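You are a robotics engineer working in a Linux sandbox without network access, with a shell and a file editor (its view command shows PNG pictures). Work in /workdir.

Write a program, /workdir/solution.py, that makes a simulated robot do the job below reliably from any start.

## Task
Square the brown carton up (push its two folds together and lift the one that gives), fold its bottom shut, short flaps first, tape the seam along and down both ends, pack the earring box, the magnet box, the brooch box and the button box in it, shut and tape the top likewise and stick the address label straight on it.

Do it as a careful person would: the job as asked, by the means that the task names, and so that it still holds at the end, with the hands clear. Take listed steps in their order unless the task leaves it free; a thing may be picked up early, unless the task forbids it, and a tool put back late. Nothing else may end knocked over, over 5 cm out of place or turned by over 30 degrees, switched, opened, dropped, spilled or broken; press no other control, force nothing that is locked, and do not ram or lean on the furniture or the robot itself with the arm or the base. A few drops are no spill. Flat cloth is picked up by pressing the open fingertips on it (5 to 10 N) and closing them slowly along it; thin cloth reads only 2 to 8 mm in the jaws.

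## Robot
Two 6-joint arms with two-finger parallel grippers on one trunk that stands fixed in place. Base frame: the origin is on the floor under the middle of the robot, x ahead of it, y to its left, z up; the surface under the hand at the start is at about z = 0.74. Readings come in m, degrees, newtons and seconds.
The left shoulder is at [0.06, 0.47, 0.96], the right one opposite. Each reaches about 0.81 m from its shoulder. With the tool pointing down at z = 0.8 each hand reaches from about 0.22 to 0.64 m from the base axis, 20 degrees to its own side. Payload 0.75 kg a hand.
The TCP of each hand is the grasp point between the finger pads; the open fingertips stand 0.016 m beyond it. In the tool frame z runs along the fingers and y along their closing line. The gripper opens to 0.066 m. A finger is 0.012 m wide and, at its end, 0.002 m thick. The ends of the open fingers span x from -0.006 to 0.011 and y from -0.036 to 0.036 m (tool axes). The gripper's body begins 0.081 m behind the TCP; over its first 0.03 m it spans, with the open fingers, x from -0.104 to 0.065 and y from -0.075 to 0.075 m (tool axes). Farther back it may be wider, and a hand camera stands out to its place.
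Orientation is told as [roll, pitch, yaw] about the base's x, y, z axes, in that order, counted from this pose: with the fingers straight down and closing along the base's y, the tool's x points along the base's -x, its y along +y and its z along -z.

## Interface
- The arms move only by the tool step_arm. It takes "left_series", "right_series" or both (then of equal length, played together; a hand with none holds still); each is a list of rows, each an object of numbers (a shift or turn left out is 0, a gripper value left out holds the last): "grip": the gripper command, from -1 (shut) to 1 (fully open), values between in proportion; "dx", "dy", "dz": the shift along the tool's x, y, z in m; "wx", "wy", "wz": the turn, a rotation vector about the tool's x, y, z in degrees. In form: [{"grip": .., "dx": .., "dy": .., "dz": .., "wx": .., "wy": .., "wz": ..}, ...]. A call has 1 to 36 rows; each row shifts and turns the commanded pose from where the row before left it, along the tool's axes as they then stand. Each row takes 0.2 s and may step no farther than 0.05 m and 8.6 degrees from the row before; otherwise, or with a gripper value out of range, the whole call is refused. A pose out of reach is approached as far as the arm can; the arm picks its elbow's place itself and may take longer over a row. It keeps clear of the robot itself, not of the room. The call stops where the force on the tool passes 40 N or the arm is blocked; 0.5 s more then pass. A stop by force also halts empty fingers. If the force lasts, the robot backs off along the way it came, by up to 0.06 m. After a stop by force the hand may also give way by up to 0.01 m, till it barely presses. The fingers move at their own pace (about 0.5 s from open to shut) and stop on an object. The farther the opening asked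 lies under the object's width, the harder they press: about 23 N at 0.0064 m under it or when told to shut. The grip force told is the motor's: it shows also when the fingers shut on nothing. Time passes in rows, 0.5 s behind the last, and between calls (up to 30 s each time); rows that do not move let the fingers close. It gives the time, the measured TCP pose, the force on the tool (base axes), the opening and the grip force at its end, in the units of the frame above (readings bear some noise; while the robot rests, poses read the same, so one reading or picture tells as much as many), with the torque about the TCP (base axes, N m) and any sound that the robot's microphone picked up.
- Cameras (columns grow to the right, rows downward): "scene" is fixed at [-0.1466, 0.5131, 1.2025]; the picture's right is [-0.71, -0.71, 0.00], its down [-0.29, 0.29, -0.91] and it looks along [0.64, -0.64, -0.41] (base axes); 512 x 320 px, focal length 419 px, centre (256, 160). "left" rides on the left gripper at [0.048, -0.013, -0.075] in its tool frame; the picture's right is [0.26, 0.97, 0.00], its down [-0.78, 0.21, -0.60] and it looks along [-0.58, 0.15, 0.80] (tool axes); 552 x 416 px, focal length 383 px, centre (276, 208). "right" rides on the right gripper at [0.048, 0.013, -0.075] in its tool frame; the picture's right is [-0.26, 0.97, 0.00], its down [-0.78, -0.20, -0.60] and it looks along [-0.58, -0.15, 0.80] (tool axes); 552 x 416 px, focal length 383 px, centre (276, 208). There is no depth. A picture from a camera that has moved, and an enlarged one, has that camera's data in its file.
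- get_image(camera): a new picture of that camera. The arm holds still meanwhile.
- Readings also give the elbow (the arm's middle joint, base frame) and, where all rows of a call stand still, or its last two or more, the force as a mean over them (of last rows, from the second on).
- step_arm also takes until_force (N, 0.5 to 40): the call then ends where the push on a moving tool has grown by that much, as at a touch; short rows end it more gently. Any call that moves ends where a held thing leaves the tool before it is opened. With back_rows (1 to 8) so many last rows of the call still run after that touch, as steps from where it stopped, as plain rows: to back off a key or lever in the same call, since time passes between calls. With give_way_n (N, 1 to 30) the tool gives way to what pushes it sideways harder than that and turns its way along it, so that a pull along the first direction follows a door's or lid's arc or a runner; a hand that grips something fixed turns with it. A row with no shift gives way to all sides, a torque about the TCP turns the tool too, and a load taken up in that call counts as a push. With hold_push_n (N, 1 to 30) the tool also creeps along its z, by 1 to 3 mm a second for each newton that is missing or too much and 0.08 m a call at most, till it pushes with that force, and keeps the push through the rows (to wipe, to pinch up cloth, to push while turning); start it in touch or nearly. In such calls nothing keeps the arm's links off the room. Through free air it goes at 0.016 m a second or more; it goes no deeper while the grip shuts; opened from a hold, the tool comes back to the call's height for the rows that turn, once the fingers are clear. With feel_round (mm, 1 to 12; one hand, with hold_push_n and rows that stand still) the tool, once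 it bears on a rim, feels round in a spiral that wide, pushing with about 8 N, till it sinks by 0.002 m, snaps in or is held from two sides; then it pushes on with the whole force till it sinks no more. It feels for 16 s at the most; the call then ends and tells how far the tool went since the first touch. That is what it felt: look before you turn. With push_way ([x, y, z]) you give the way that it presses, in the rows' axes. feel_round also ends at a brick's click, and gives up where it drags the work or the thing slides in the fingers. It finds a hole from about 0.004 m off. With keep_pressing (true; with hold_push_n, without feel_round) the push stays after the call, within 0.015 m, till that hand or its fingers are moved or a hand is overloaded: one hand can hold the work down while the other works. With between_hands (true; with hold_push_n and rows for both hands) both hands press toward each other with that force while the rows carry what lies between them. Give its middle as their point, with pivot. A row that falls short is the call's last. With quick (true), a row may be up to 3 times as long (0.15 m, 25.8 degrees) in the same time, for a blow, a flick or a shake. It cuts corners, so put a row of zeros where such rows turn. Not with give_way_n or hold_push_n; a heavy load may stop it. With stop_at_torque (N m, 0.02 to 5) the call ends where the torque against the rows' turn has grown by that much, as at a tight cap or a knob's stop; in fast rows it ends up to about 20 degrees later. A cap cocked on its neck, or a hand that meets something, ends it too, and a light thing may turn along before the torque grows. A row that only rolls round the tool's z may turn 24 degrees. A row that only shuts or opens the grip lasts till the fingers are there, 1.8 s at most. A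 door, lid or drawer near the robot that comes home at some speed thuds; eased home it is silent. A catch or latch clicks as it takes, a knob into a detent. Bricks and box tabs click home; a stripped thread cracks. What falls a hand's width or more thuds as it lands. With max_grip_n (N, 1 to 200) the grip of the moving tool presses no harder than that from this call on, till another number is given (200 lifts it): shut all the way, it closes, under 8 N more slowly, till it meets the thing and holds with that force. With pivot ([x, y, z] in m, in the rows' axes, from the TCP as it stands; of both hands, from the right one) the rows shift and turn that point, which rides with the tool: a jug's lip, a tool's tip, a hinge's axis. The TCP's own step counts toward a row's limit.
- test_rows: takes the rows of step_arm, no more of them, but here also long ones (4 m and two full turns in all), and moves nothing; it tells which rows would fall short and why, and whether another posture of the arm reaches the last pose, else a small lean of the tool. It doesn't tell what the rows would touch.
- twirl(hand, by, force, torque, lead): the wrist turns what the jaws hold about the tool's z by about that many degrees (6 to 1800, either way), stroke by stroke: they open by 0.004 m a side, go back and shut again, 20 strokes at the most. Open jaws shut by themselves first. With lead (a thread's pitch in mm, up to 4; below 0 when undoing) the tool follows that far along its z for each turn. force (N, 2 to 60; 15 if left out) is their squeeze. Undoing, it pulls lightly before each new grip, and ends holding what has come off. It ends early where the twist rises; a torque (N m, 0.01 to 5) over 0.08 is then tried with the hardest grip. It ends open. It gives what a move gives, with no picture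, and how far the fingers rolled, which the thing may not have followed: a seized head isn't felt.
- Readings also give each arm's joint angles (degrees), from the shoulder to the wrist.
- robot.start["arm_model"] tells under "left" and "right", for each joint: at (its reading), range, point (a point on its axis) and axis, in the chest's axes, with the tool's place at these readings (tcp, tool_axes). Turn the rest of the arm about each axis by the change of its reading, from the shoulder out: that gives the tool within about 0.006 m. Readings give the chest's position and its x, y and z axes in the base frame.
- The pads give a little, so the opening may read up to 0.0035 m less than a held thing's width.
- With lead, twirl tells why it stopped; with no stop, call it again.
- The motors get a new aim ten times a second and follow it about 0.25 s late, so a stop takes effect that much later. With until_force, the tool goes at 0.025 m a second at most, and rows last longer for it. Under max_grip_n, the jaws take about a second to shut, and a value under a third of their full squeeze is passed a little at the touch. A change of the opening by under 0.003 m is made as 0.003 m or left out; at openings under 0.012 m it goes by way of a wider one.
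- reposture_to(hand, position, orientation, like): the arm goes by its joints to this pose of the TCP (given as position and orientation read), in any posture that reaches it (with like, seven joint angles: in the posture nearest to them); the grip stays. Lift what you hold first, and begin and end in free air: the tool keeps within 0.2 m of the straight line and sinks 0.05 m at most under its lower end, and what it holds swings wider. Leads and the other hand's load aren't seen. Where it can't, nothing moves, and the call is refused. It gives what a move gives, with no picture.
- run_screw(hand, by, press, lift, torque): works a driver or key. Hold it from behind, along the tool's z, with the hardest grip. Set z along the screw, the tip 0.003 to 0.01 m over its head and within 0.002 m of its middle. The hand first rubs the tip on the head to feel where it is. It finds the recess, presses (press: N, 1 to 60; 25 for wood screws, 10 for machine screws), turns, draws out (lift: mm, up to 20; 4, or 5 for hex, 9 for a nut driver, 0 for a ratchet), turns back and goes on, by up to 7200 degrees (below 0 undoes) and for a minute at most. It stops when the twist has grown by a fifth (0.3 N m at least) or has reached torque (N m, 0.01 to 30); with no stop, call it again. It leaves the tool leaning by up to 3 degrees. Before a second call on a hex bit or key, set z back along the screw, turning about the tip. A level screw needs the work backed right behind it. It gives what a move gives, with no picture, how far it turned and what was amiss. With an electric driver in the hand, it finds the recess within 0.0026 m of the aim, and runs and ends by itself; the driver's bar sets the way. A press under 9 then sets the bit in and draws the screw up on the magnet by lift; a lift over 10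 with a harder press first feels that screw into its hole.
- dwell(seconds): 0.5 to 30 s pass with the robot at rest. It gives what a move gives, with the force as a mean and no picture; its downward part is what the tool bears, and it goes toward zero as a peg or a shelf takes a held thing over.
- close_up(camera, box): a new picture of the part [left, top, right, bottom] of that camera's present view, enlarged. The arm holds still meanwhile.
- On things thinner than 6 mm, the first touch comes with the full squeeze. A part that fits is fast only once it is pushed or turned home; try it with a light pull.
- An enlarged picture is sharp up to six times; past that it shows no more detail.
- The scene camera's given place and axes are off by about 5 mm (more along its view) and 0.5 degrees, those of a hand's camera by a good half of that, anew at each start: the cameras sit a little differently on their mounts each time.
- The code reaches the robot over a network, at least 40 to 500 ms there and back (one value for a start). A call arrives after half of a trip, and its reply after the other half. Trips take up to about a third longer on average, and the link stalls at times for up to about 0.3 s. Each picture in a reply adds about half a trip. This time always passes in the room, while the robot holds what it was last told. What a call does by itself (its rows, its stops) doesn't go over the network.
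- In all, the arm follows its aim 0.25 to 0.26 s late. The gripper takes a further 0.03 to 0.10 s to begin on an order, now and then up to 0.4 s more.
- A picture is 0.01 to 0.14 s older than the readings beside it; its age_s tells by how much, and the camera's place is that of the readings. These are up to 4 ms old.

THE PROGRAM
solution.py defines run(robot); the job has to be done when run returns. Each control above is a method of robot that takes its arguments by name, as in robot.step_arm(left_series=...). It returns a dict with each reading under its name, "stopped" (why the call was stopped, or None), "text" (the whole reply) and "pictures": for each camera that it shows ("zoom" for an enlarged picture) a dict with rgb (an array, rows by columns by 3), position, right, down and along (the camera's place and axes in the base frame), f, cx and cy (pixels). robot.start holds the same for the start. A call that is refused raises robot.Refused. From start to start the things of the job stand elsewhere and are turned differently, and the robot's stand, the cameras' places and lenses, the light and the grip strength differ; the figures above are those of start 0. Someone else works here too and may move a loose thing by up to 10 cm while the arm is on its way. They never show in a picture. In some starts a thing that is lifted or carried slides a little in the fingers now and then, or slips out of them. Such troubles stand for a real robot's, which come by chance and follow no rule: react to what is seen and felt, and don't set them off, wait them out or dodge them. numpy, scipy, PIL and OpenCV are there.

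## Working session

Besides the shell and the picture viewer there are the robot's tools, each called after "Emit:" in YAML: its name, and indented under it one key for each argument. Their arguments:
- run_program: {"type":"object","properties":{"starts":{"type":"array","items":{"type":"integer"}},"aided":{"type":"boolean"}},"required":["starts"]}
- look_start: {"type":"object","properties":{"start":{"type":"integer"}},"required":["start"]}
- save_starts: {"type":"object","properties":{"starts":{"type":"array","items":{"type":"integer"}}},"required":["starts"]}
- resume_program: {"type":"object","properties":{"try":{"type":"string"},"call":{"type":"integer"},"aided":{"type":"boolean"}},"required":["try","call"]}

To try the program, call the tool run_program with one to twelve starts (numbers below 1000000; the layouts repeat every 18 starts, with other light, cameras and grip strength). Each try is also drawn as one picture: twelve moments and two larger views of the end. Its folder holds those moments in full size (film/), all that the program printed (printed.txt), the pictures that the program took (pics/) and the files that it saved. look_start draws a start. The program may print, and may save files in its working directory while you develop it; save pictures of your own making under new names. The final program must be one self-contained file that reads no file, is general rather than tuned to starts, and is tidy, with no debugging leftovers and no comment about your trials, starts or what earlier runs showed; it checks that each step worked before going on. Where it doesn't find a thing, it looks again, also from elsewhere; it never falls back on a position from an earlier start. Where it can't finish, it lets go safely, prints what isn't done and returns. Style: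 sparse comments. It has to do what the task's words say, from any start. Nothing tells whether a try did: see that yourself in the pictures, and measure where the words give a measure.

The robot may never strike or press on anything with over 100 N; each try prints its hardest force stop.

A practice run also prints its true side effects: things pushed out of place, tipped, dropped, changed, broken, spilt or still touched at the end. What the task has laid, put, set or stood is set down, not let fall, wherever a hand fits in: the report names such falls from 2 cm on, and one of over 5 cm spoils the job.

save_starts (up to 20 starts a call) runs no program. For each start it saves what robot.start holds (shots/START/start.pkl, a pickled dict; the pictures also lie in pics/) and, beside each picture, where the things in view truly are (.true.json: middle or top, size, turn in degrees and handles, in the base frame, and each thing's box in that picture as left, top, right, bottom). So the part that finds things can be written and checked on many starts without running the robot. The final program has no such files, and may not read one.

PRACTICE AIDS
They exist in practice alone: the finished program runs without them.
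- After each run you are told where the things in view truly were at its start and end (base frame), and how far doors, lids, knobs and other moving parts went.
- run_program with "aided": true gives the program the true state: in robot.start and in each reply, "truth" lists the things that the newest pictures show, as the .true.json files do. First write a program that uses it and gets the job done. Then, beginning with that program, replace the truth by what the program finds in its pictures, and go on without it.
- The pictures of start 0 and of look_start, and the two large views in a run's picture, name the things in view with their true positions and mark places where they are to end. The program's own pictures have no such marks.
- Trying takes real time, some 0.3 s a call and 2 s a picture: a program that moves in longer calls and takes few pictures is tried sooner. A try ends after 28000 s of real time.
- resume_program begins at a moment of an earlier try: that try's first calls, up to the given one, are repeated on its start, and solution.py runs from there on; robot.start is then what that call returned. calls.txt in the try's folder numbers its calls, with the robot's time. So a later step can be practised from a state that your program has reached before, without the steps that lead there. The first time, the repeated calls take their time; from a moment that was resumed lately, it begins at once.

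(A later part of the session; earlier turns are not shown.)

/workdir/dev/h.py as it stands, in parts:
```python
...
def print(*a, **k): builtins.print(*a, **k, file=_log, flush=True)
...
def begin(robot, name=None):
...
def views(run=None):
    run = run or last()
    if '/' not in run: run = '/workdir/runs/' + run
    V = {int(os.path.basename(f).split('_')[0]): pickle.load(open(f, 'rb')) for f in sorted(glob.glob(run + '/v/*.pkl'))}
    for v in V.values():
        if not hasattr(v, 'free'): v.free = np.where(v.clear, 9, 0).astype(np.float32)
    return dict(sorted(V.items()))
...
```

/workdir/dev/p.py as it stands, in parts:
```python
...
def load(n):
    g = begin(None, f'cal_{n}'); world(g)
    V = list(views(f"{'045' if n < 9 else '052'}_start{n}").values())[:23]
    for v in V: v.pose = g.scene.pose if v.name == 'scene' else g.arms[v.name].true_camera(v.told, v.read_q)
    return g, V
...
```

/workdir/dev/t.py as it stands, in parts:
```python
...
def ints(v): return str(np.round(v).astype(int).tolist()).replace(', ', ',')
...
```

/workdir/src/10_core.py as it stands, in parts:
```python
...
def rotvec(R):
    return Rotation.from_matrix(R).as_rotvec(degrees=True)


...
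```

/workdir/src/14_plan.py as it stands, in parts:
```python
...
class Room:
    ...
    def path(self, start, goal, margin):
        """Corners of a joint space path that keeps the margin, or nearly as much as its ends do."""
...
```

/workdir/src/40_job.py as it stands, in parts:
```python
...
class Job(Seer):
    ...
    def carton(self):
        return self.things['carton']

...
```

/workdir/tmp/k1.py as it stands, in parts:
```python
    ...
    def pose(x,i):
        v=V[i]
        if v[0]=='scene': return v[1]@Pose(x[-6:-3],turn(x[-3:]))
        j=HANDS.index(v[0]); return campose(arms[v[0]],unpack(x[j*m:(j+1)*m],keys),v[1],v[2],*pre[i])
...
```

```bash
cd /workdir; cat dev/sv dev/go dev/dry dev/all; cat dev/h.py dev/t.py dev/p.py; ls runs/066_start1 runs/066_start1/pics | head -80
```

```text
#!/usr/bin/env python3
# sv [-r run] [-c cols] [-s scale] [n ...]   sheet of saved views (default last 6)
import sys; sys.path.insert(0,'/workdir/dev')
from h import *
a=sys.argv[1:];o={'-r':None,'-c':3,'-s':0.9}
while a and a[0] in o: o[a[0]]=a[1];a=a[2:]
V=views(o['-r']);ks=sorted(V)
sel=ks[int(a[0]):] if a and a[0][0]=='-' else ([int(x) for x in a] or ks[-6:])
print(ks[-30:]);sheet([V[k] for k in sel],int(o['-c']),float(o['-s']))
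#!/bin/bash
# go CK 'python statements'  -> writes solution.py
cat > /workdir/solution.py <<EOF
import sys; sys.path.insert(0, '/workdir/dev')
from t import *
def run(robot):
    g = begin(robot, '$1'.replace('@', tag_of()))
    try:
$(echo "$2" | sed 's/^/        /')
    except Trouble as e:
        print('TROUBLE', e); mark(g, 'trouble_' + tag_of())
EOF
#!/bin/bash
cd /workdir/tmp; DRY=${1:-1} python3 -B -c "
import runpy; runpy.run_path('/workdir/solution.py')['run'](None); print('dry ok')" 2>&1 | tail -${2:-25} | cut -c1-220
#!/usr/bin/env python3
# all [-v] layouts... : dry run of the whole job
import sys, os; os.environ['DRY']='1'; os.environ['OMP_NUM_THREADS']='1'; os.environ['OPENBLAS_NUM_THREADS']='1'; sys.path.insert(0,'/workdir/dev')
from t import *
import io, contextlib, traceback
from multiprocessing import Pool
a=sys.argv[1:]; last_='label'
if a and a[0].isalpha() or a and a[0][0].isalpha(): last_=a.pop(0)
def one(n):
    out=io.StringIO(); t0=time.time()
    with contextlib.redirect_stdout(out):
        g=begin(None,f'see_{n}')
        try: steps(g,'clear',last_); end='ok'
        except Trouble as e: end=str(e)
        except Exception: end=traceback.format_exc()[-600:]
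    s=out.getvalue(); open(f'/workdir/tmp/dry_{n}.txt','w').write(s)
    L=s.split('\n'); step=[l for l in L if l.startswith('==')][-1]
    return f'{n}: {step} {end} ({time.time()-t0:.0f}s)'+''.join('\n     '+l[:210] for l in [l for l in L if 'WHY' in l][-int(os.environ.get('W',2)):] if end!='ok')
with Pool(2) as p:
    for r in p.imap(one,[int(x) for x in a] or range(18)): builtins.print(r,flush=True)
import re, sys, os, pickle, json, time, builtins, subprocess
sys.dont_write_bytecode = True
import glob, types
m = types.ModuleType('m'); sys.modules['m'] = m
_src = ''.join(open(f).read() for f in sorted(glob.glob('/workdir/src/*.py')))
import linecache; linecache.cache['m.py'] = (len(_src), None, _src.splitlines(True), 'm.py')
exec(compile(_src, 'm.py', 'exec'), m.__dict__)
from m import *
np.set_printoptions(precision=4, suppress=True, linewidth=200)
INRUN = '/runs/' in os.getcwd()
_log = open('log.txt', 'w') if INRUN else None
def print(*a, **k): builtins.print(*a, **k, file=_log, flush=True)
m.print = print
_call = Rig.call
def call(s, name, **k):
    r = _call(s, name, **k); s.n = getattr(s, 'n', 0) + 1; note(s, r)
    if INRUN and name == 'step_arm' and not r.get('stopped'):
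        with open('lag.txt', 'a') as f:
            for h, a in s.arms.items():
                if h + '_series' in k: f.write(' '.join(map(str, np.round(np.r_[s.n, a.side, a.inverse(a.command, a.read_q), a.read_q, a.force, r[h + '_torque'], a.drift, a.weight], 3))) + '\n')
    if r.get('stopped'): print('   STOP', s.n, r['stopped'][:150])
    extra = [l for l in r['text'].split('\n') if not l.startswith(('clock', 'left_', 'right_', 'left joints', 'right joints', 'chest', 'stops so far', 'taken', 'stopped')) and 'times; it has' not in l]
    if extra: print('   TEXT', s.n, extra)
    return r
Rig.call = call
_look = Rig.look
def look(s, name, box=None):
    v = _look(s, name, box); v.truth = {k: t for k, t in s.truth.items() if t['n'] == s.n}; v.n = s.n
    if INRUN:
        os.makedirs('v', exist_ok=True); pickle.dump(v, open(f'v/{s.n:03d}_{name}.pkl', 'wb'))
    return v
Rig.look = look
def note(s, r):
    if not hasattr(s, 'truth'): s.truth = {}
    for t in r.get('truth') or []: s.truth[t['name'].replace('brown carton ', '')] = dict(t, n=getattr(s, 'n', 0))
def show(s, *hs):
    for h in hs or HANDS:
        a = s.arms[h]; T = a.now
        print(f"#{s.n} {h[0]} {np.round(T.p, 3)} err {np.round((T.p - a.goal.p) * 1000, 1)} {np.round(rotvec(T.R @ a.goal.R.T), 1)} F {np.round(a.force)} gap {a.gap} q {np.round(a.read_q).astype(int)}")
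def state(s, tag=''):
    T = s.truth; c = T.get('brown carton')
    out = f"   {tag}#{s.n} carton {c['centre']} yaw {c['yaw']} tilt {c['tilt']}{'' if c['n'] == s.n else ' OLD'} " if c else f'   {tag}'
    for n, t in sorted(T.items(), key=lambda kv: kv[0].split()[1:] + kv[0].split()[:1]):
        if 'now' in t and t['n'] == s.n: out += ''.join(w[0] for w in n.split()[:2]) + f"={t['now']:.0f} "
    print(out)
def zoom_at(s, p, half):
    c = s.scene; u, v = c.project(p); r = c.f * half / ((p - c.pose.p) @ c.pose.R[:, 2])
    return s.look('scene', [max(0, u - 1.6 * r), max(0, v - r), min(512, u + 1.6 * r), min(320, v + r)])
class Stub: pass
Top = getattr(m, 'Job', None) or getattr(m, 'Seer', None) or Mover
def mark(s, name, **extra):
    rb = s.robot; s.robot = Stub(); s.robot.start = getattr(s, 'start0', None)
    s.extra = dict(getattr(s, 'extra', {}), **extra)
    pickle.dump(s, open(f'/workdir/ck/{name}.pkl', 'wb')); pickle.dump(s, open(f'ck_{name}.pkl', 'wb')); s.robot = rb
    print('MARK', name, 'call', s.n, os.path.basename(os.getcwd()))
def begin(robot, name=None):
    if name:
        s = pickle.load(open(name if '/' in name else f'/workdir/ck/{name}.pkl', 'rb')); s.robot = robot; s.__class__ = Top
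        if robot is None: s.robot = Stub()
        s.robot.start = s.start0
        for a in s.arms.values(): a.__dict__ = dict(Arm(a.name, s.start0['arm_model'][a.name]).__dict__, **a.__dict__)
        for a in s.arms.values():
            a.camera = Camera(s.start0['pictures'][a.name]); a.lens = Pose(s.start0[a.name + '_position'], rpy(*s.start0[a.name + '_orientation'])).inv @ a.camera.pose
        for t in getattr(s, 'things', {}).values():
            if isinstance(t, Carton) and not hasattr(t, 'taped'): t.taped = frozenset()
        s.things = {**getattr(s, 'things', {}), **fixtures(s)}
        for t in s.things.values(): t.outlines = {}
    else:
        s = Top(robot); s.n = 0; s.start0 = robot.start; s.extra = {}; note(s, robot.start)
    return s
def fresh():
    st = pickle.load(open('/workdir/shots/0/start.pkl', 'rb')); rb = Stub(); rb.start = st
    s = Top(rb); s.start0 = st; s.n = 0; s.extra = {}; s.truth = {}
    return s
def last(k=1): return subprocess.getoutput(f'/workdir/dev/L {k}')
def views(run=None):
    run = run or last()
    if '/' not in run: run = '/workdir/runs/' + run
    V = {int(os.path.basename(f).split('_')[0]): pickle.load(open(f, 'rb')) for f in sorted(glob.glob(run + '/v/*.pkl'))}
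    for v in V.values():
        if not hasattr(v, 'free'): v.free = np.where(v.clear, 9, 0).astype(np.float32)
    return dict(sorted(V.items()))
def sheet(ims, cols=3, scale=1.0, out='/workdir/tmp/m.png', labels=None):
    from PIL import Image, ImageDraw
    L = []
    for i, a in enumerate(ims):
        lab = labels[i] if labels else ''
        if hasattr(a, 'rgb'): lab = lab or f'{getattr(a, "n", "")} {getattr(a, "name", "")}'; a = a.rgb
        im = Image.fromarray(a).convert('RGB'); im = im.resize((int(im.width * scale), int(im.height * scale)), Image.LANCZOS)
        ImageDraw.Draw(im).text((3, 3), lab, fill=(255, 255, 0)); L.append(im)
    w = max(i.width for i in L); rows = [L[i:i + cols] for i in range(0, len(L), cols)]; hs = [max(i.height for i in r) for r in rows]
    W = Image.new('RGB', (w * min(cols, len(L)), sum(hs)))
    for j, r in enumerate(rows):
        for i, im in enumerate(r): W.paste(im, (i * w, sum(hs[:j])))
    W.save(out)
def up(v, k):
    w = Stub(); w.rgb = cv2.resize(cv2.convertScaleAbs(v.rgb, alpha=1.25), None, fx=k, fy=k, interpolation=cv2.INTER_CUBIC); w.v = v; w.k = k; w.n = getattr(v, 'n', ''); w.name = getattr(v, 'name', '')
    return w
def line(w, P, col=(255, 0, 0), closed=False):
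    P = np.asarray(P)
    if (((P - w.v.pose.p) @ w.v.pose.R[:, 2]) < 0.005).any(): return
    uv = (w.v.project(P) + 0.5) * w.k - 0.5
    cv2.polylines(w.rgb, [np.round(np.clip(uv, -9000, 9000) * 16).astype(np.int32)], closed, col, 1, cv2.LINE_AA, 4)
def cuboid(w, T, lo, hi, col=(255, 0, 0)):
    for z in (lo[2], hi[2]): line(w, T @ np.array([[lo[0], lo[1], z], [hi[0], lo[1], z], [hi[0], hi[1], z], [lo[0], hi[1], z]]), col, True)
    for x in (lo[0], hi[0]):
        for y in (lo[1], hi[1]): line(w, T @ np.array([[x, y, lo[2]], [x, y, hi[2]]]), col)
def tpose(t): return Pose(t['centre'], turn(Z * t['yaw']))
def cam_mount(g, hand):
    a0 = Pose(g.start0[hand + '_position'], rpy(*g.start0[hand + '_orientation']))
    return a0.inv @ Camera(g.start0['pictures'][hand]).pose @ g.arms[hand].mount
def shot(g, hand, p, half):
    a = g.arms[hand]; v = Camera(g.start0['pictures'][hand]); v.pose = a.now @ cam_mount(g, hand)
    c = v.project(p); r = v.f * half / norm(p - v.pose.p)
    return g.look(hand, [max(0, c[0] - 1.33 * r), max(0, c[1] - r), min(552, c[0] + 1.33 * r), min(416, c[1] + r)])
def gaze(g, hand, R, at, dist):
    """tool pose with axes R whose camera sees `at` between the fingertips"""
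    M = cam_mount(g, hand); d = unit(vec(-0.012, 0, 0.016) - M.p)
    return Pose(at - R @ (M.p + d * dist), R)
def rect(v, T, z, x0, x1, y0, y1, res=0.0005, grid=0.02):
    xs = np.arange(x0, x1, res); ys = np.arange(y1, y0, -res)
    P = np.stack([*np.meshgrid(xs, ys), np.full((len(ys), len(xs)), z)], -1)
    uv = v.project(T @ P).astype(np.float32)
    im = cv2.remap(cv2.convertScaleAbs(v.rgb, alpha=1.25), uv[..., 0], uv[..., 1], cv2.INTER_LINEAR)
    if grid:
        for x in np.arange(np.ceil(x0 / grid), x1 / grid) * grid:
            c = int(round((x - x0) / res)); im[::3, min(c, im.shape[1] - 1)] = (0, 255, 255); cv2.putText(im, f'{x*1000:.0f}', (c + 1, 9), 0, 0.3, (255, 255, 0))
        for y in np.arange(np.ceil(y0 / grid), y1 / grid) * grid:
            c = int(round((y1 - y) / res)); im[min(c, im.shape[0] - 1), ::3] = (0, 255, 255); cv2.putText(im, f'{y*1000:.0f}', (0, c - 1), 0, 0.3, (255, 255, 0))
    return im
DRY = bool(os.environ.get('DRY'))
if DRY:
    _play = Rig.play
    def play(s, tracks, **k):
        for h, t in tracks.items():
            a = s.arms[h]; Q = np.array([a.q] + t); mg = [a.margin(q) for q in Q]; i = int(np.argmin(mg))
            jump = np.abs(np.diff(Q, axis=0)).max()
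            flag = mg[i] < 3 or jump > 14 or np.abs(Q[:, 4]).min() < 8
            if flag or os.environ['DRY'] == '2': builtins.print(f"#{s.n + 1} {h[0]} n={len(t)} end {np.round(Q[-1]).astype(int)} margin {mg[i]:.0f} at {np.round(Q[i]).astype(int)} jump {jump:.0f} q5min {np.abs(Q[:, 4]).min():.0f} {'<<<' if flag else ''}")
        return _play(s, tracks, **k)
    Rig.play = play
    def call(s, name, **k):
        s.n += 1
        for a in s.arms.values(): a.read_q = a.q - a.offset; a.read = a.forward(a.read_q)
        return dict(s.reading, stopped=None, text='', pictures={n: s.start0['pictures'][k.get('camera', 'scene')] for n in ('left', 'right', 'scene', 'zoom')})
    Rig.call = call
    _rep = Rig.reposture
    def mark(s, name, **k): pass
    def show(*a): pass
    def state(*a): pass
def why(g, hand, poses, gap=None, touch=(), instead=None, beside=()):
    a = g.arms[hand]; out = []
    for q in a.postures(poses[0]):
        qs = a.track(poses, q); c, r = a.body(qs, each(gap, hand)); worst = []
        for name, t in {**g.things, **(instead or {})}.items():
            if not t: continue
            d = Solid(t.blocks()).distance(c.reshape(-1, 3)).reshape(len(c), -1) - r
            if name in touch: d = d[:, :27]
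            worst.append((round(d.min() * 1000), name, int(d.min(0).argmin()), f'{d.min(1).argmin()}/{len(qs)}'))
        o = g.arms[HANDS[1 - HANDS.index(hand)]]
        for k, oq in enumerate(beside): d = between((c, r), o.body(oq)) - 0.01; worst.append((round(d.min() * 1000), 'arm', int(d.min(0).argmin()), k))
        k = int(np.argmin([a.margin(x) for x in qs]))
        out.append(f'm {a.margin(qs):.0f} {np.round(qs[k]).astype(int)} q5 {np.abs(qs[:, 4]).min():.0f} {min(worst)}')
    return ' | '.join(out)
def short(o): return re.sub(r'<bound method Job.(\w+) of [^>]*>>', r'\1', short_(o))
def short_(o): return re.sub(r'np.(?:float|int)64\(([^)]*)\)', r'\1', re.sub(r'(\.\d{3})\d+', r'\1', str(o)))
_enter = Mover.enter
def enter_(s, way, options, what, gap=None, touch=(), instead=None, beside=(), **k):
    t0 = time.process_time(); keep = Mover.choose; got = []
    def choose(*a, **kk):
        r = keep(*a, **kk); Mover.choose = keep
        if r:
            sc = {h[0]: (round(s.arms[h].margin(qs)), round(1000 * Room(s, h, touch, instead, beside).clearance(qs, each(gap, h)).min())) for h, qs in r[1].items()}
            print(f'#{s.n} {what}:', short(r[0]), str(sc).replace("'", ''), f'{time.process_time() - t0:.0f}s')
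        else:
            shown = 0
            for o in sorted(options, key=lambda o: o[0]):
                w = way(*o[1:])
                if w and shown < 3:
                    shown += 1
                    for h, p in w.items(): print('  WHY', what, short(o), h, why(s, h, p, gap, touch, instead, beside))
        return r
    Mover.choose = choose
    return _enter(s, way, options, what, gap, touch, instead, beside, **k)
Mover.enter = enter_
"""truth helpers"""
from h import *
WALLS = ['brown carton', 'right wall', 'back wall', 'left wall']; SIDES = ['front', 'right', 'back', 'left']
def true_carton(T, guess, n=None):
    T = {k: t for k, t in T.items() if n is None or t['n'] >= n}
    c = guess.at(guess.pose); pts = []
    for k in range(4):
        if WALLS[k] in T:
            pts.append((3 * k, T[WALLS[k]]['centre']))
            if k: c.angles[0] = 180 - T[WALLS[k]]['now'] if k == 2 else T[WALLS[k]]['now']
        for e, end in enumerate(('bottom', 'top')):
            t = T.get(f'{SIDES[k]} {end} flap')
            if t: pts.append((3 * k + 1 + e, t['centre'])); c.angles[1 + k + 4 * e] = t['now']
    if len(pts) < 3: return None
    L = c.at(Pose(0 * Z)).blocks(); A = np.array([L[i].pose.p for i, _ in pts]); B = np.array([p for _, p in pts])
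    def res(x): return np.r_[((Pose(x[:3], turn(x[3:]) @ guess.pose.R) @ A) - B).ravel(), x[3:] * 1e-6]
    r = least_squares(res, np.r_[guess.pose.p, 0, 0, 0], x_scale=[0.01] * 3 + [3] * 3); x = r.x
    c.pose = Pose(x[:3], turn(x[3:]) @ guess.pose.R); c.miss = np.abs(r.fun).max()
    return c
def true_thing(g, name, n=None):
    T = g.truth
    if name == 'carton': return true_carton(T, g.things.get('carton') or Carton(Pose((0.4, -0.1, 0.8), spin(2, -90) @ spin(0, 90))), n)
    t = T.get({'gun': 'red tape gun', 'feeder': 'address label', 'leaflet': 'carton leaflet'}.get(name, name))
    if not t or (n is not None and t['n'] < n): return None
    P = tpose(t)
    if name in BOXES: return box(name, P @ Pose(-Z * BOXES[name][2] / 2, spin(2, 90 * (name[:2] == 'br'))))
    if name == 'gun': return Thing(P, GUN)
    if name == 'feeder': return Thing(flat(*(P @ vec(0, 0.026, 0))[:2], t['yaw']), FEEDER)
    if name == 'leaflet': return leaflet(flat(*(P @ vec(0, -0.099, 0))[:2], t['yaw'] + 90))
def world(g, flat_carton=True):
    g.things = fixtures(g)
    for name in [*BOXES, 'gun', 'feeder', 'leaflet'] + ['carton'] * flat_carton:
        t = true_thing(g, name)
        if t: g.things[name] = t
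        elif name == 'leaflet': g.things[name] = leaflet(flat(0.618 + 0.05 * (g.truth['address label']['centre'][0] > 0.61), -0.2, 0))
        else: print('no truth for', name)
    foot = g.things['leaflet'].pose
    if not hasattr(g, 'gun_home'): g.gun_home = g.things['gun'].pose
    g.edge = 0.255 + 0.05 * (g.truth['address label']['centre'][0] > 0.61)
    g.depth = float(np.clip((foot @ vec(0, -0.13 - foot.p[1], 0))[0] - 0.19, 0.385, 0.44))
def describe(c):
    if isinstance(c, Carton): return f'{ints(c.middle.p * 1000)} yaw {c.yaw:.0f} roll {heading(c.pose.R[2, [2, 1]]):.0f} {ints(c.angles)}'
    return f'{ints(c.pose.p * 1000)} yaw {c.yaw:.0f}'
def find_gauge(g):
    A = []
    for name in ['carton', *BOXES]:
        T = true_thing(g, name)
        if T is None or name not in g.things: continue
        for loc in ([(0, 0, 0.013)] if name in BOXES else [(-0.1, -0.075, 0.1), (0.25, -0.075, 0.1), (-0.1, -0.075, -0.1), (0.25, -0.075, -0.1)]):
            A.append((T.pose @ vec(*loc), g.things[name].pose @ vec(*loc)))
    if len(A) < 5: return
    A = np.array(A); R = Rotation.align_vectors(A[:, 1] - A[:, 1].mean(0), A[:, 0] - A[:, 0].mean(0))[0].as_matrix()
    g.gauge = Pose(A[:, 1].mean(0) - R @ A[:, 0].mean(0), R)
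def ints(v): return str(np.round(v).astype(int).tolist()).replace(', ', ',')
def versus(g, name, n):
    if not hasattr(g, 'gauge') or not g.truth: return ''
    try: T = true_thing(g, name, n)
    except Exception as e: return repr(e)
    if T is None: return 'no truth'
    mine = g.known(name); T = T.at(g.gauge @ T.pose)
    if g.holder(name):
        t = g.truth['red tape gun' if name == 'gun' else name]
        return 'err ' + ints((mine.pose @ (Z * (BOXES[name][2] / 2 if name in BOXES else 0)) - g.gauge @ vec(*t['centre'])) * 1000)
    s = 'err ' + ints((mine.middle.p - T.middle.p) * 1000) + f' {wrap(mine.yaw - T.yaw, 90):.1f}'
    if name == 'carton': s += ' ' + ints(mine.angles - T.angles) * bool(np.abs(mine.angles - T.angles).max() > 5)
    elif name in BOXES and g.truth[name]['tilt'] > 2: s += f" TILT {g.truth[name]['tilt']}"
    return s
_fit = Fit.__init__; _best = Seer.best_fit; LAST = {}
def fit_(f, *a, **k): _fit(f, *a, **k); LAST['fit'] = f
Fit.__init__ = fit_
def best_(g, *a, **k): LAST['fit'] = f = _best(g, *a, **k); return f
Seer.best_fit = best_
def logged(f):
    def w(g, name, *a, **k):
        if DRY: return True
        n = g.n + 1; old = g.known(name); t0 = time.process_time()
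        try: r = f(g, name, *a, **k)
        finally:
            F = LAST['fit']; new = g.known(name); d = np.abs(new.corner_points() - old.corner_points()).max() * 1000
            print(f"   {f.__name__[:3]} #{n}-{g.n} {name} {describe(new)} d{d:.0f} a{F.agreement:.2f}/{len(F.hits)} s{F.doubt[:3].max() * 1000:.1f}", versus(g, name, n), f'{time.process_time() - t0:.0f}s')
        if r is False: print('   MOVED?')
        return r
    return w
Seer.observe = logged(Seer.observe); Seer.unmoved = logged(Seer.unmoved)
def tag_of(): return os.path.basename(os.getcwd()).split('start')[-1] if INRUN else 'dry'
if DRY:
    _grip = Rig.grip
    def grip(g, hand, gap, **k):
        _grip(g, hand, gap, **k); a = g.arms[hand]
        if gap == 0:
            for name, t in g.things.items():
                if name in BOXES and norm(t.pose.p - a.now.p) < 0.04: gap = BOXES[name][1]
                if name == 'gun' and norm(t.pose.p - a.now.p) < 0.08: gap = 0.0218
        a.gap = gap; return gap
    Rig.grip = grip
    def press(g, hand, pose, force, at): g.move(**{hand: pose}); return 0.0
    Job.press = press
    Seer.glance = lambda *a, **k: []

def steps(g, first, last=None):
    S = [('see', lambda: (g.explore(), find_gauge(g)))] + g.steps(); names = [n for n, _ in S]
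    for name, f in S[names.index(first):names.index(last or names[-1]) + 1]:
        print('==', name, g.n); f(); mark(g, f'{name}_{tag_of()}')
def spy(g, *names):
    for name in names:
        def wrap_(f, name=name):
            def w(s, *a, **k):
                r = f(s, *a, **k)
                if not DRY:
                    n = s.n + 1; zoom_at(s, s.carton.lid.p, 0.15); c = true_thing(s, 'carton', n); t = s.truth.get('red tape gun'); e = ''
                    if s.holder('gun') and t['n'] >= n: e = 'gun true-model ' + ints(s.carton.lid.R.T @ (s.gauge @ vec(*t['centre']) - s.known('gun').pose.p) * 1000) + ' roller ' + ints(s.carton.lid.inv @ (s.known('gun').pose @ ROLLER) * 1000)
                    print(f'   {name} -> {r} #{s.n}', c and describe(c.at(s.gauge @ c.pose)), 'F', ints(s.left.force), ints(s.right.force), 'gap', s.right.gap, e)
                return r
            return w
        setattr(Job, name, wrap_(getattr(Job, name)))
def gun_state(g, tag=''):
    if DRY: return
    n = g.n + 1; g.look('right'); t = g.truth['red tape gun']; T = g.right.now; M = T @ GUN_GRIP.inv
    c, h = M.inv @ vec(*t['centre']), M.inv @ vec(*t['handles'][0]); d = c - h
    print(f"   gun {tag} #{g.n} {'OLD' if t['n'] < n else ''} centre in model {np.round(c * 1000)} droop {np.degrees(np.arctan2(-d[2], d[0])):.1f} inplane {np.degrees(np.arctan2(d[1], d[0])) - 10.2:.1f} gap {g.right.gap} t {g.reading['clock']}")
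def landmarks(g, run):
    V = list(views(run).values())[:23]
    for v in V: v.pose = g.scene.pose if v.name == 'scene' else g.arms[v.name].true_camera(v.told, v.read_q)
    F = [features(v) for v in V]; P, S = link_features(V, F, 0.005); D = []; W = []
    for i, p, u, w in S:
        f = F[int(i)]; k = np.abs(f[0] - (u, w)).sum(1).argmin()
        if norm(V[int(i)].project(P[int(p)]) - (u, w)) < 1.5: D.append(f[1][k]); W.append(P[int(p)])
    return np.array(W), np.array(D)
def locate(v, L):
    px, d = features(v); W, D = L
    cost = 2 - 2 * d @ D.T; cost[np.linalg.norm(px[:, None] - v.project(W)[None], axis=2) > 60] = 9
    k = cost.argmin(1); ok = cost.min(1) < 0.25; A, B = W[k[ok]], px[ok]; p0 = v.pose
    K = np.array([[v.f, 0, v.centre[0]], [0, v.f, v.centre[1]], [0, 0, 1]])
    if ok.sum() < 8: return None
    good, r, t, inl = cv2.solvePnPRansac(A, B, K, None, reprojectionError=1.5, iterationsCount=3000)
    if not good: return None
    inl = inl[:, 0]; r, t = cv2.solvePnPRefineLM(A[inl], B[inl], K, None, r, t)
    return Pose(t[:, 0], cv2.Rodrigues(r)[0]).inv, len(inl)
"""perception test helpers"""
from t import *
def load(n):
    g = begin(None, f'cal_{n}'); world(g)
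    V = list(views(f"{'045' if n < 9 else '052'}_start{n}").values())[:23]
    for v in V: v.pose = g.scene.pose if v.name == 'scene' else g.arms[v.name].true_camera(v.told, v.read_q)
    return g, V
def tinted(V):
    T = {c: table_colour([v for v in V if v.name == c]) for c in {v.name for v in V}}
    for v in V: classify(v, T[v.name])
    return T
COL = dict(table=(150,180,140), grey=(170,170,190), black=(0,0,0), slate=(40,60,130), paper=(255,255,255), brown=(150,100,50), orange=(255,140,0), red=(255,0,0), **{'earring box': (255,130,190), 'magnet box': (0,200,200), 'brooch box': (255,255,0), 'button box': (150,50,255)})
def paint(v):
    t = dict(v.tints); t['orange'] = t['orange'] - t['red']; t['brown'] = t['brown'] - t['orange']
    return np.clip(sum(t[k][..., None] * np.array(c) for k, c in COL.items()), 0, 255).astype(np.uint8)
def draw(f, v, k=1.0, half=None):
    w = up(v, k); rim = f.placed(f.thing); i, out, off, s, px = f.edges(v, 0.004, *rim)
    for p, o, d, st in zip(rim[0][i], out, off, s):
        c = (v.project(p) + 0.5) * k - 0.5
        cv2.circle(w.rgb, tuple(np.round(c * 8).astype(int).tolist()), 10, (0, 255, 0) if abs(d) < 0.002 and st > 0.3 else (255, 0, 255) if st > 0.3 else (255, 0, 0), -1, cv2.LINE_AA, 3)
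    return w
def gauge_of(g, V):
    """true frame -> calibrated frame"""
    others = Solid(g.things['robot'].blocks()); A = []
    for name in ['carton', *BOXES]:
        T = g.things[name]; sp = [0.02, 0.02, 0.006, 0.5, 0.5, 15] + ([1.0] + [0.01] * 8) * (name == 'carton')
        f = Fit(Fit(T, V, others, sp).thing, V, others, sp)
        for loc in ([(0, 0, 0.013)] if name in BOXES else [(-0.1, -0.075, 0.1), (0.25, -0.075, 0.1), (-0.1, -0.075, -0.1), (0.25, -0.075, -0.1)]):
            A.append((T.pose @ vec(*loc), f.thing.pose @ vec(*loc)))
    A = np.array(A); R = Rotation.align_vectors(A[:, 1] - A[:, 1].mean(0), A[:, 0] - A[:, 0].mean(0))[0].as_matrix()
    return Pose(A[:, 1].mean(0) - R @ A[:, 0].mean(0), R)
runs/066_start1:
calls.txt
ck_gun_1.pkl
ck_trouble_1.pkl
film
film.png
lag.txt
log.txt
pics
printed.txt
solution.py
v

runs/066_start1/pics:
249_zoom.json
249_zoom.png
256_left.json
256_left.png
257_right.json
257_right.png
258_zoom.json
258_zoom.png
264_left.json
264_left.png
265_right.json
265_right.png
266_zoom.json
266_zoom.png
269_right.json
269_right.png
270_zoom.json
270_zoom.png
280_zoom.json
280_zoom.png
286_right.json
286_right.png
287_zoom.json
287_zoom.png
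```

```bash
cd /workdir; dev/sv -6; tail -12 runs/066_start1/calls.txt | cut -c1-200
```

```text
[219, 220, 221, 227, 228, 229, 232, 233, 242, 247, 248]
237 509.3 s step_arm
238 513.1 s step_arm
239 517.8 s step_arm
240 527.1 s step_arm
241 531.0 s step_arm
242 531.3 s close_up
243 532.7 s step_arm
244 534.0 s step_arm
245 535.0 s step_arm
246 536.0 s step_arm
247 536.5 s get_image
248 537.0 s close_up
```

View /workdir/tmp/m.png

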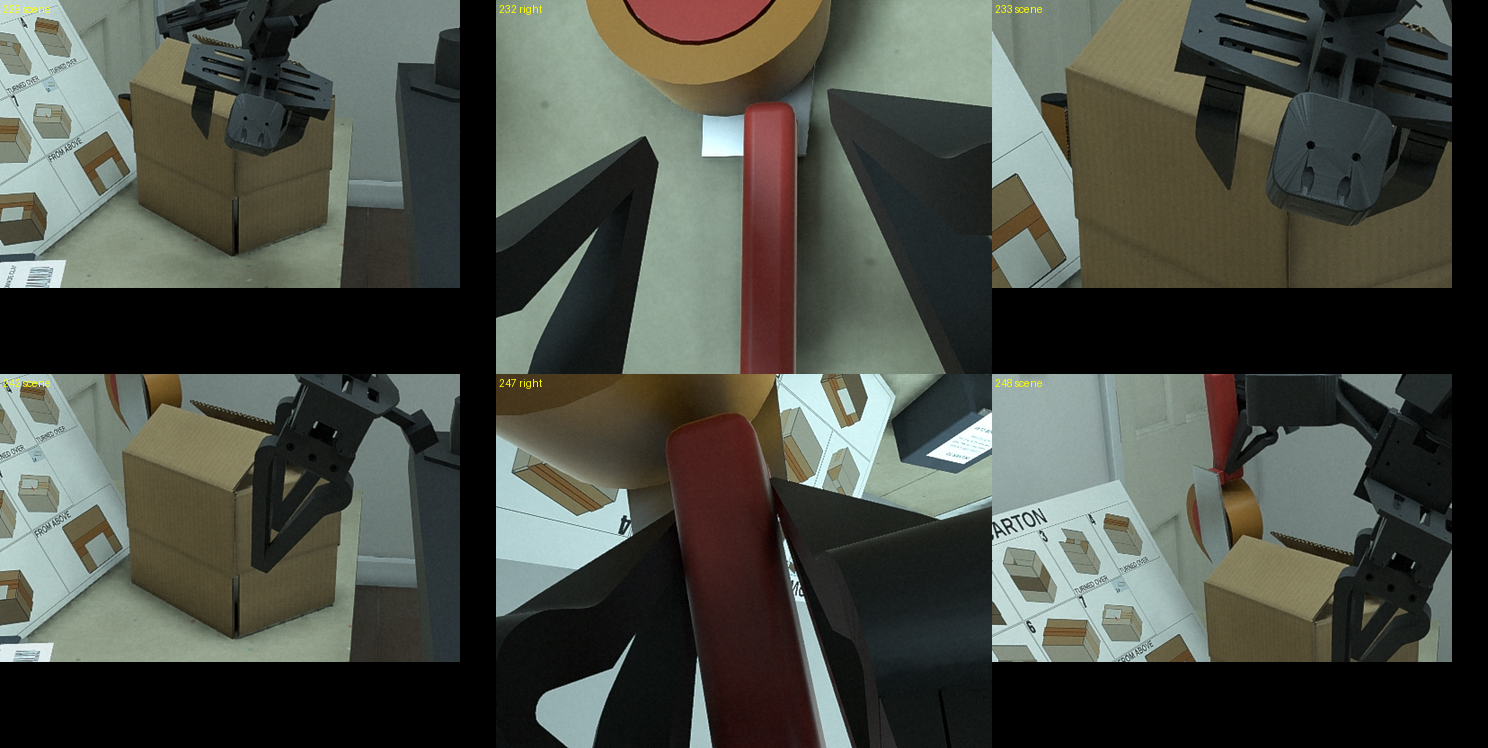

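```bash
cd /workdir; dev/go "gun_1" "Job.sight_gun=lambda s,*stop: (s.move(right=s.roller_at(*stop), step=0.008, rest=1), s.settle('right')); spy(g,'roll','steady'); steps(g,'seal','turn')"; dev/dry
```

```text
== seal 238
#238 tape the seam: [] {r: (32, 25)} 0s
#243 hold the carton: [-0.06, 0, 0, 50, 0] {l: (34, 20)} 0s
#255 hold the carton: [0.02, 0.055, -45, 60, 0] {l: (18, 12)} 1s
#276 put the tape gun back: [0, 0, 5] {r: (11, 18)} 0s
== turn 281
#281 move the carton: [(0.385, -0.03, -88), (cage, 1, 32, 30, 0)] {l: (19, 30), r: (20, 45)} 0s
#290 move the carton: [(0.385, -0.055, -88), (clasp, -90, 10, 0)] {l: (18, 20), r: (17, 20)} 0s
#291 l n=26 end [-28  35 124  57 -71  28] margin 31 at [-28  35 124  57 -71  28] jump 7 q5min 3 <<<
#292 r n=39 end [ 16  35 124 -72 -76 -26] margin 18 at [ 47  -5 136  42  34 151] jump 7 q5min 1 <<<
#297 move the carton: [(0.385, -0.055, -88), (clasp, -180, 10, 0)] {l: (17, 17), r: (17, 17)} 0s
dry ok
```

Emit:
resume_program:
  try: "066_start1"
  call: 238
  aided: true

```text
start 1: the program ran to its end; ended at 794 s after 126 calls; force stops 0; side effects: none; picture: runs/067_start1/film.png
truly, at the start (base frame, m): brown carton middle [0.426, -0.021, 0.742], turned -97.0 degrees; earring box middle [0.309, 0.33, 0.753], turned -161.0 degrees; brown carton inside top [0.384, -0.016, 0.818], turned -97.0 degrees; magnet box middle [0.36, 0.175, 0.755], turned -72.0 degrees; brooch box middle [0.467, 0.209, 0.752], turned 169.0 degrees; button box middle [0.445, 0.319, 0.754], turned 4.0 degrees; address label middle [0.567, 0.21, 0.815], turned -76.0 degrees; brown carton front bottom flap middle [0.34, -0.011, 0.742], turned to 0.0 degrees (shut 90.0, open 0.0); brown carton left bottom flap middle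 [0.348, 0.018, 0.748], turned to 0.0 degrees (shut 90.0, open 0.0); brown carton back bottom flap middle [0.323, -0.16, 0.751], turned to 0.0 degrees (shut 90.0, open 0.0); brown carton left wall middle [0.43, 0.009, 0.748], turned to 2.0 degrees (shut 90.0, open 0.0); brown carton back wall middle [0.409, -0.17, 0.751], turned to 178.0 degrees (shut 90.0, open 0.0); brown carton left top flap middle [0.511, -0.001, 0.748], turned to 0.0 degrees (shut 90.0, open 0.0); brown carton front top flap middle [0.512, -0.031, 0.742], turned to 0.0 degrees (shut 90.0, open 0.0); brown carton back top flap middle [0.495, -0.18, 0.751], turned to 0.0 degrees (shut 90.0, open 0.0); carton leaflet middle [0.684, -0.096, 0.873], turned -101.0 degrees
truly, at the end (base frame, m): brown carton middle [0.468, -0.025, 0.833], turned -88.0 degrees; earring box middle [0.309, 0.33, 0.753], turned -161.0 degrees; magnet box middle [0.271, 0.249, 0.755], turned -88.0 degrees; brooch box middle [0.361, 0.252, 0.752], turned -90.0 degrees; button box middle [0.445, 0.319, 0.754], turned 4.0 degrees; address label middle [0.568, 0.21, 0.815], turned -76.0 degrees; brown carton right wall middle [0.395, -0.135, 0.831], turned to 89.8 degrees (shut 90.0, open 0.0); brown carton left wall middle [0.388, 0.079, 0.831], turned to 89.8 degrees (shut 90.0, open 0.0); brown carton left top flap middle [0.387, 0.078, 0.914], turned to 1.3 degrees (shut 90.0, open 0.0); brown carton right top flap middle [0.394, -0.134, 0.914], turned to 1.5 degrees (shut 90.0, open 0.0); brown carton right bottom flap middle [0.395, -0.097, 0.786], turned to 87.5 degrees (shut 90.0, open 0.0); brown carton left bottom flap middle [0.39, 0.041, 0.786], turned to 87.5 degrees (shut 90.0, open 0.0); brown carton back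 wall middle [0.315, -0.031, 0.83], turned to 90.2 degrees (shut 90.0, open 0.0); brown carton back top flap middle [0.314, -0.031, 0.917], turned to 1.1 degrees (shut 90.0, open 0.0); brown carton front top flap middle [0.468, -0.025, 0.919], turned to -1.3 degrees (shut 90.0, open 0.0); brown carton back bottom flap middle [0.348, -0.029, 0.762], turned to 56.7 degrees (shut 90.0, open 0.0)
truly, parts that move: brown carton front bottom flap turns from 90 (shut) to 0 (open) degrees: 0 at the start, 0 to 90.3 on the way, 56.6 at the end; brown carton left bottom flap turns from 90 (shut) to 0 (open) degrees: 0 at the start, 0 to 90 on the way, 87.5 at the end; brown carton back bottom flap turns from 90 (shut) to 0 (open) degrees: 0 at the start, 0 to 90.3 on the way, 56.7 at the end; brown carton left wall turns from 90 (shut) to 0 (open) degrees: 2 at the start, 2 to 89.9 on the way, 89.8 at the end; brown carton back wall turns from 90 (shut) to 0 (open) degrees: 178 at the start, 90.1 to 178 on the way, 90.2 at the end; brown carton left top flap turns from 90 (shut) to 0 (open) degrees: 0 at the start, 0 to 1.3 on the way, 1.3 at the end; brown carton front top flap turns from 90 (shut) to 0 (open) degrees: 0 at the start, -1.3 to 4 on the way, -1.3 at the end; brown carton back top flap turns from 90 (shut) to 0 (open) degrees: 0 at the start, -0.7 to 1.1 on the way, 1.1 at the end
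```

```bash
cd /workdir; cat $(dev/L)/log.txt | cut -c1-260
```

```text
== seal 238
#238 tape the seam: [] {r: (32, 25)} 0s
   unm #242-242 carton [401,-138,865] yaw -42 roll 0 [87,51,85,51,90,2,0,0,0] d1 a0.86/97 s1.8 err [1,-2,-1] -0.1  0s
#250 hold the carton: [-0.07, 0, 0, 42, 0] {l: (33, 19)} 0s
   steady -> None #253 [399,-139,866] yaw -42 roll 0 [87,90,90,90,90,4,0,0,1] F [-2,-1,26] [8,3,-5] gap 0.0218 gun true-model [-5,-4,7] roller [141,-1,-61]
   roll -> False #258 [398,-139,866] yaw -42 roll 0 [87,90,90,90,90,4,0,0,1] F [-3,1,26] [3,-2,-9] gap 0.0222 gun true-model [-4,-3,7] roller [112,-1,-3]
   roll -> False #263 [398,-139,866] yaw -42 roll 0 [87,90,90,90,90,4,0,0,1] F [-3,2,24] [9,7,8] gap 0.0218 gun true-model [-6,-4,4] roller [33,-4,9]
   roll -> False #268 [400,-136,866] yaw -42 roll 0 [87,90,90,53,90,1,0,0,1] F [4,-4,0] [0,-12,-2] gap 0.0218 gun true-model [-8,-2,2] roller [-91,-2,10]
#272 hold the carton: [0.02, 0.055, -45, 60, 0] {l: (18, 12)} 1s
   steady -> None #276 [400,-136,866] yaw -42 roll 0 [87,87,90,90,90,2,0,0,0] F [-5,5,18] [1,-1,0] gap 0.0218 gun true-model [-8,-1,2] roller [-89,-2,13]
   roll -> False #280 [400,-136,866] yaw -42 roll 0 [87,90,90,90,90,2,0,0,0] F [-3,3,18] [1,-16,-2] gap 0.0218 gun true-model [-7,-1,2] roller [-102,-1,7]
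   roll -> False #285 [401,-136,866] yaw -42 roll 0 [88,53,90,90,90,2,0,0,0] F [-2,2,17] [-2,3,1] gap 0.0218 gun true-model [-7,-2,-2] roller [-112,-2,-81]
   obs #299-306 carton [399,-139,866] yaw -43 roll -0 [87,53,86,52,80,2,0,1,2] d47 a0.93/364 s1.2 err [0,0,0] -0.1 [0,0,-3,-1,-9,0,0,1,0] 2s
#306 put the tape gun back: [0, 0, 5] {r: (11, 18)} 0s
   obs #315-317 gun [490,-445,772] yaw 11 d6 a0.66/92 s1.4 err [1,-2,0] 0.2 0s
MARK seal_1 call 317 067_start1
== turn 317
#317 move the carton: [(0.385, -0.03, -88), (cage, 1, 32, 30, 0)] {l: (19, 30), r: (20, 46)} 0s
   unm #322-324 carton [400,-140,866] yaw -43 roll -0 [87,54,86,53,80,2,-1,0,1] d2 a0.91/152 s1.1 err [1,-1,0] -0.1 [0,1,-3,0,-9,0,-1,0,-1] 0s
   obs #330-332 carton [381,-32,864] yaw -86 roll 0 [87,49,86,50,90,1,0,0,0] d12 a0.87/247 s1.4 err [0,-2,-1] -0.2  0s
#332 move the carton: [(0.385, -0.055, -88), (clasp, -90, 10, 0)] {l: (18, 20), r: (17, 20)} 0s
   unm #337-339 carton [381,-32,866] yaw -86 roll 0 [88,51,87,51,90,1,0,0,0] d2 a0.81/141 s1.0 err [0,-2,0] -0.3  0s
   obs #347-349 carton [393,-56,822] yaw -89 roll -90 [89,51,87,50,90,1,0,0,0] d10 a0.93/108 s1.2 err [1,-2,1] -0.1  0s
#349 move the carton: [(0.385, -0.03, -88), (clasp, -180, 10, 0)] {l: (22, 19), r: (18, 26)} 0s
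   unm #352-354 carton [392,-56,822] yaw -89 roll -90 [90,52,86,52,90,-1,-1,1,0] d5 a0.90/124 s1.0 err [0,-1,1] -0.2  0s
   obs #362-364 carton [391,-31,836] yaw -89 roll -180 [90,52,86,52,90,0,0,1,0] d8 a0.94/94 s1.3 err [1,-1,1] -0.0  0s
MARK turn_1 call 364 067_start1
```

View /workdir/runs/067_start1/film.png

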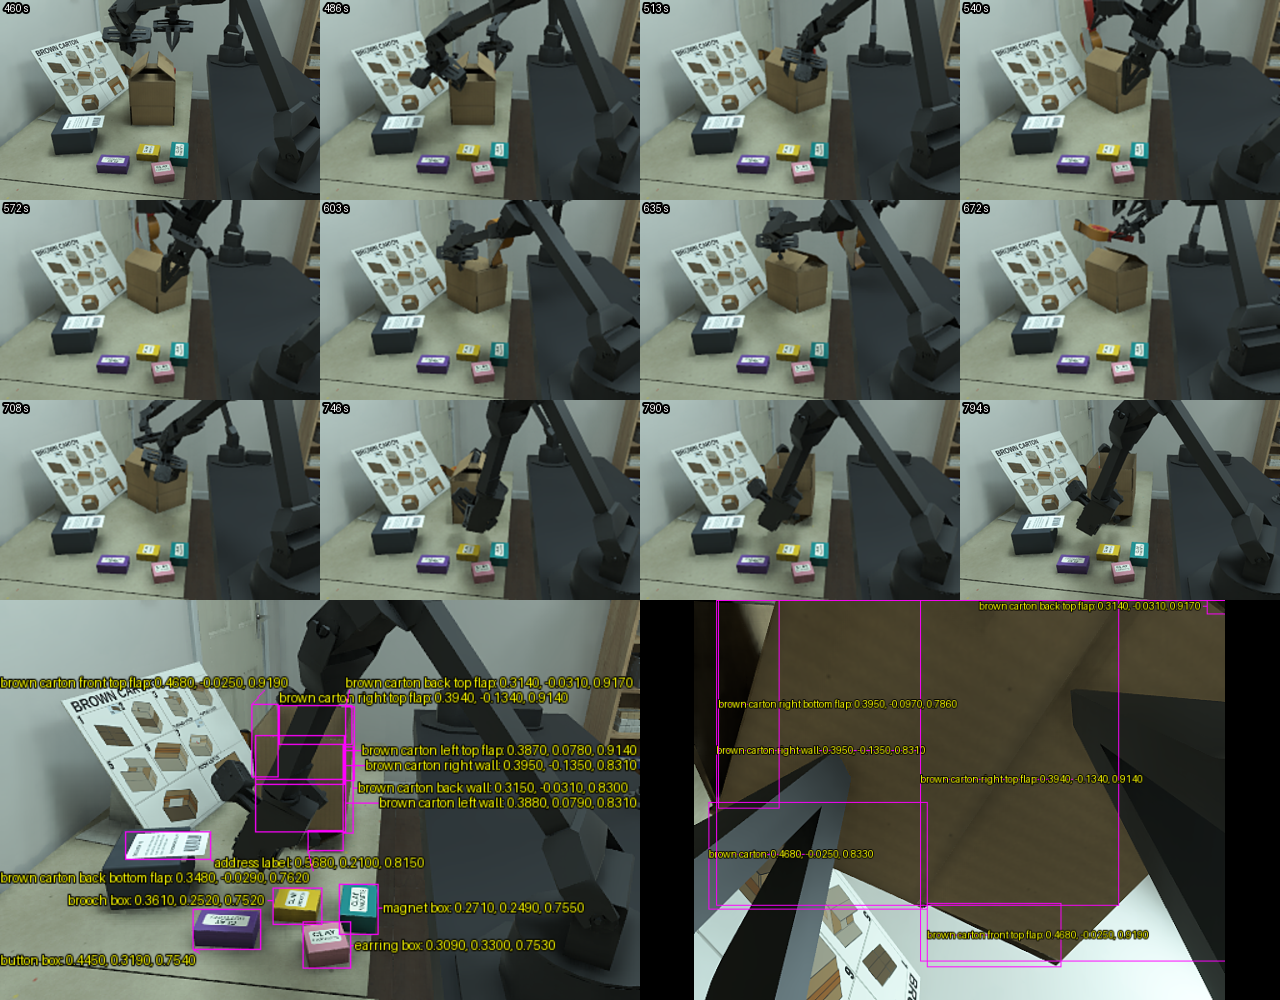

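```bash
cd /workdir; dev/sv 253 258 263 268 280 285; python3 - <<'E'
import sys; sys.path.insert(0,'dev')
from t import *
V=views()
g=begin(None,'gun_1')
lid=g.carton.lid
for n in (242,253,258,263,268,276,280,285):
    t=V[n].truth.get('red tape gun')
    if t:
        c=lid.inv@(g.gauge@vec(*t['centre'])); h=[lid.inv@(g.gauge@vec(*x)) for x in t['handles']]
        print(n, ints(c*1000), [ints(x*1000) for x in h], {k:v for k,v in t.items() if k not in('centre','handles','name','box')})
print(g.right.load[1].pose.inv.p, g.gauge.p, rotvec(g.gauge.R))
E
sed -n '/^#\?25[0-9]/p' runs/067_start1/calls.txt | head; grep -n "TEXT" runs/067_start1/log.txt | head
```

```text
[268, 276, 280, 285, 299, 300, 301, 305, 306, 315, 316, 317, 322, 323, 324, 330, 331, 332, 337, 338, 339, 347, 348, 349, 352, 353, 354, 362, 363, 364]
242 [173,-3,89] ['[146,13,179]'] {'size': [0.307, 0.125, 0.058], 'yaw': -102.0, 'tilt': 80, 'foot_top_z': [0.841, 1.165], 'n': 242}
253 [172,-5,89] ['[145,11,178]'] {'size': [0.307, 0.125, 0.058], 'yaw': -102.0, 'tilt': 80, 'foot_top_z': [0.841, 1.164], 'n': 253}
258 [145,-4,147] ['[114,11,236]'] {'size': [0.307, 0.125, 0.058], 'yaw': -91.0, 'tilt': 81, 'foot_top_z': [0.897, 1.225], 'n': 258}
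263 [52,-8,160] ['[17,8,247]'] {'size': [0.307, 0.125, 0.058], 'yaw': -83.0, 'tilt': 81, 'foot_top_z': [0.909, 1.239], 'n': 263}
268 [-163,-4,145] ['[-242,12,196]'] {'size': [0.307, 0.125, 0.058], 'yaw': -55.0, 'tilt': 83, 'foot_top_z': [0.907, 1.212], 'n': 268}
276 [-162,-3,148] ['[-240,13,198]'] {'size': [0.307, 0.125, 0.058], 'yaw': -56.0, 'tilt': 83, 'foot_top_z': [0.91, 1.215], 'n': 276}
280 [-185,-2,136] ['[-269,14,178]'] {'size': [0.307, 0.125, 0.058], 'yaw': -55.0, 'tilt': 83, 'foot_top_z': [0.907, 1.196], 'n': 280}
285 [-199,-4,42] ['[-281,14,88]'] {'size': [0.307, 0.125, 0.058], 'yaw': -56.0, 'tilt': 83, 'foot_top_z': [0.809, 1.105], 'n': 285}
[-0.0525 -0.019  -0.0065] [0.0023 0.0024 0.0007] [-0.0511 -0.2446 -0.708 ]
250 540.1 s step_arm
251 544.5 s step_arm
252 548.8 s step_arm
253 549.1 s close_up
254 551.1 s step_arm
255 552.3 s step_arm
256 553.5 s step_arm
257 556.2 s step_arm
258 556.5 s close_up
259 559.1 s step_arm
```

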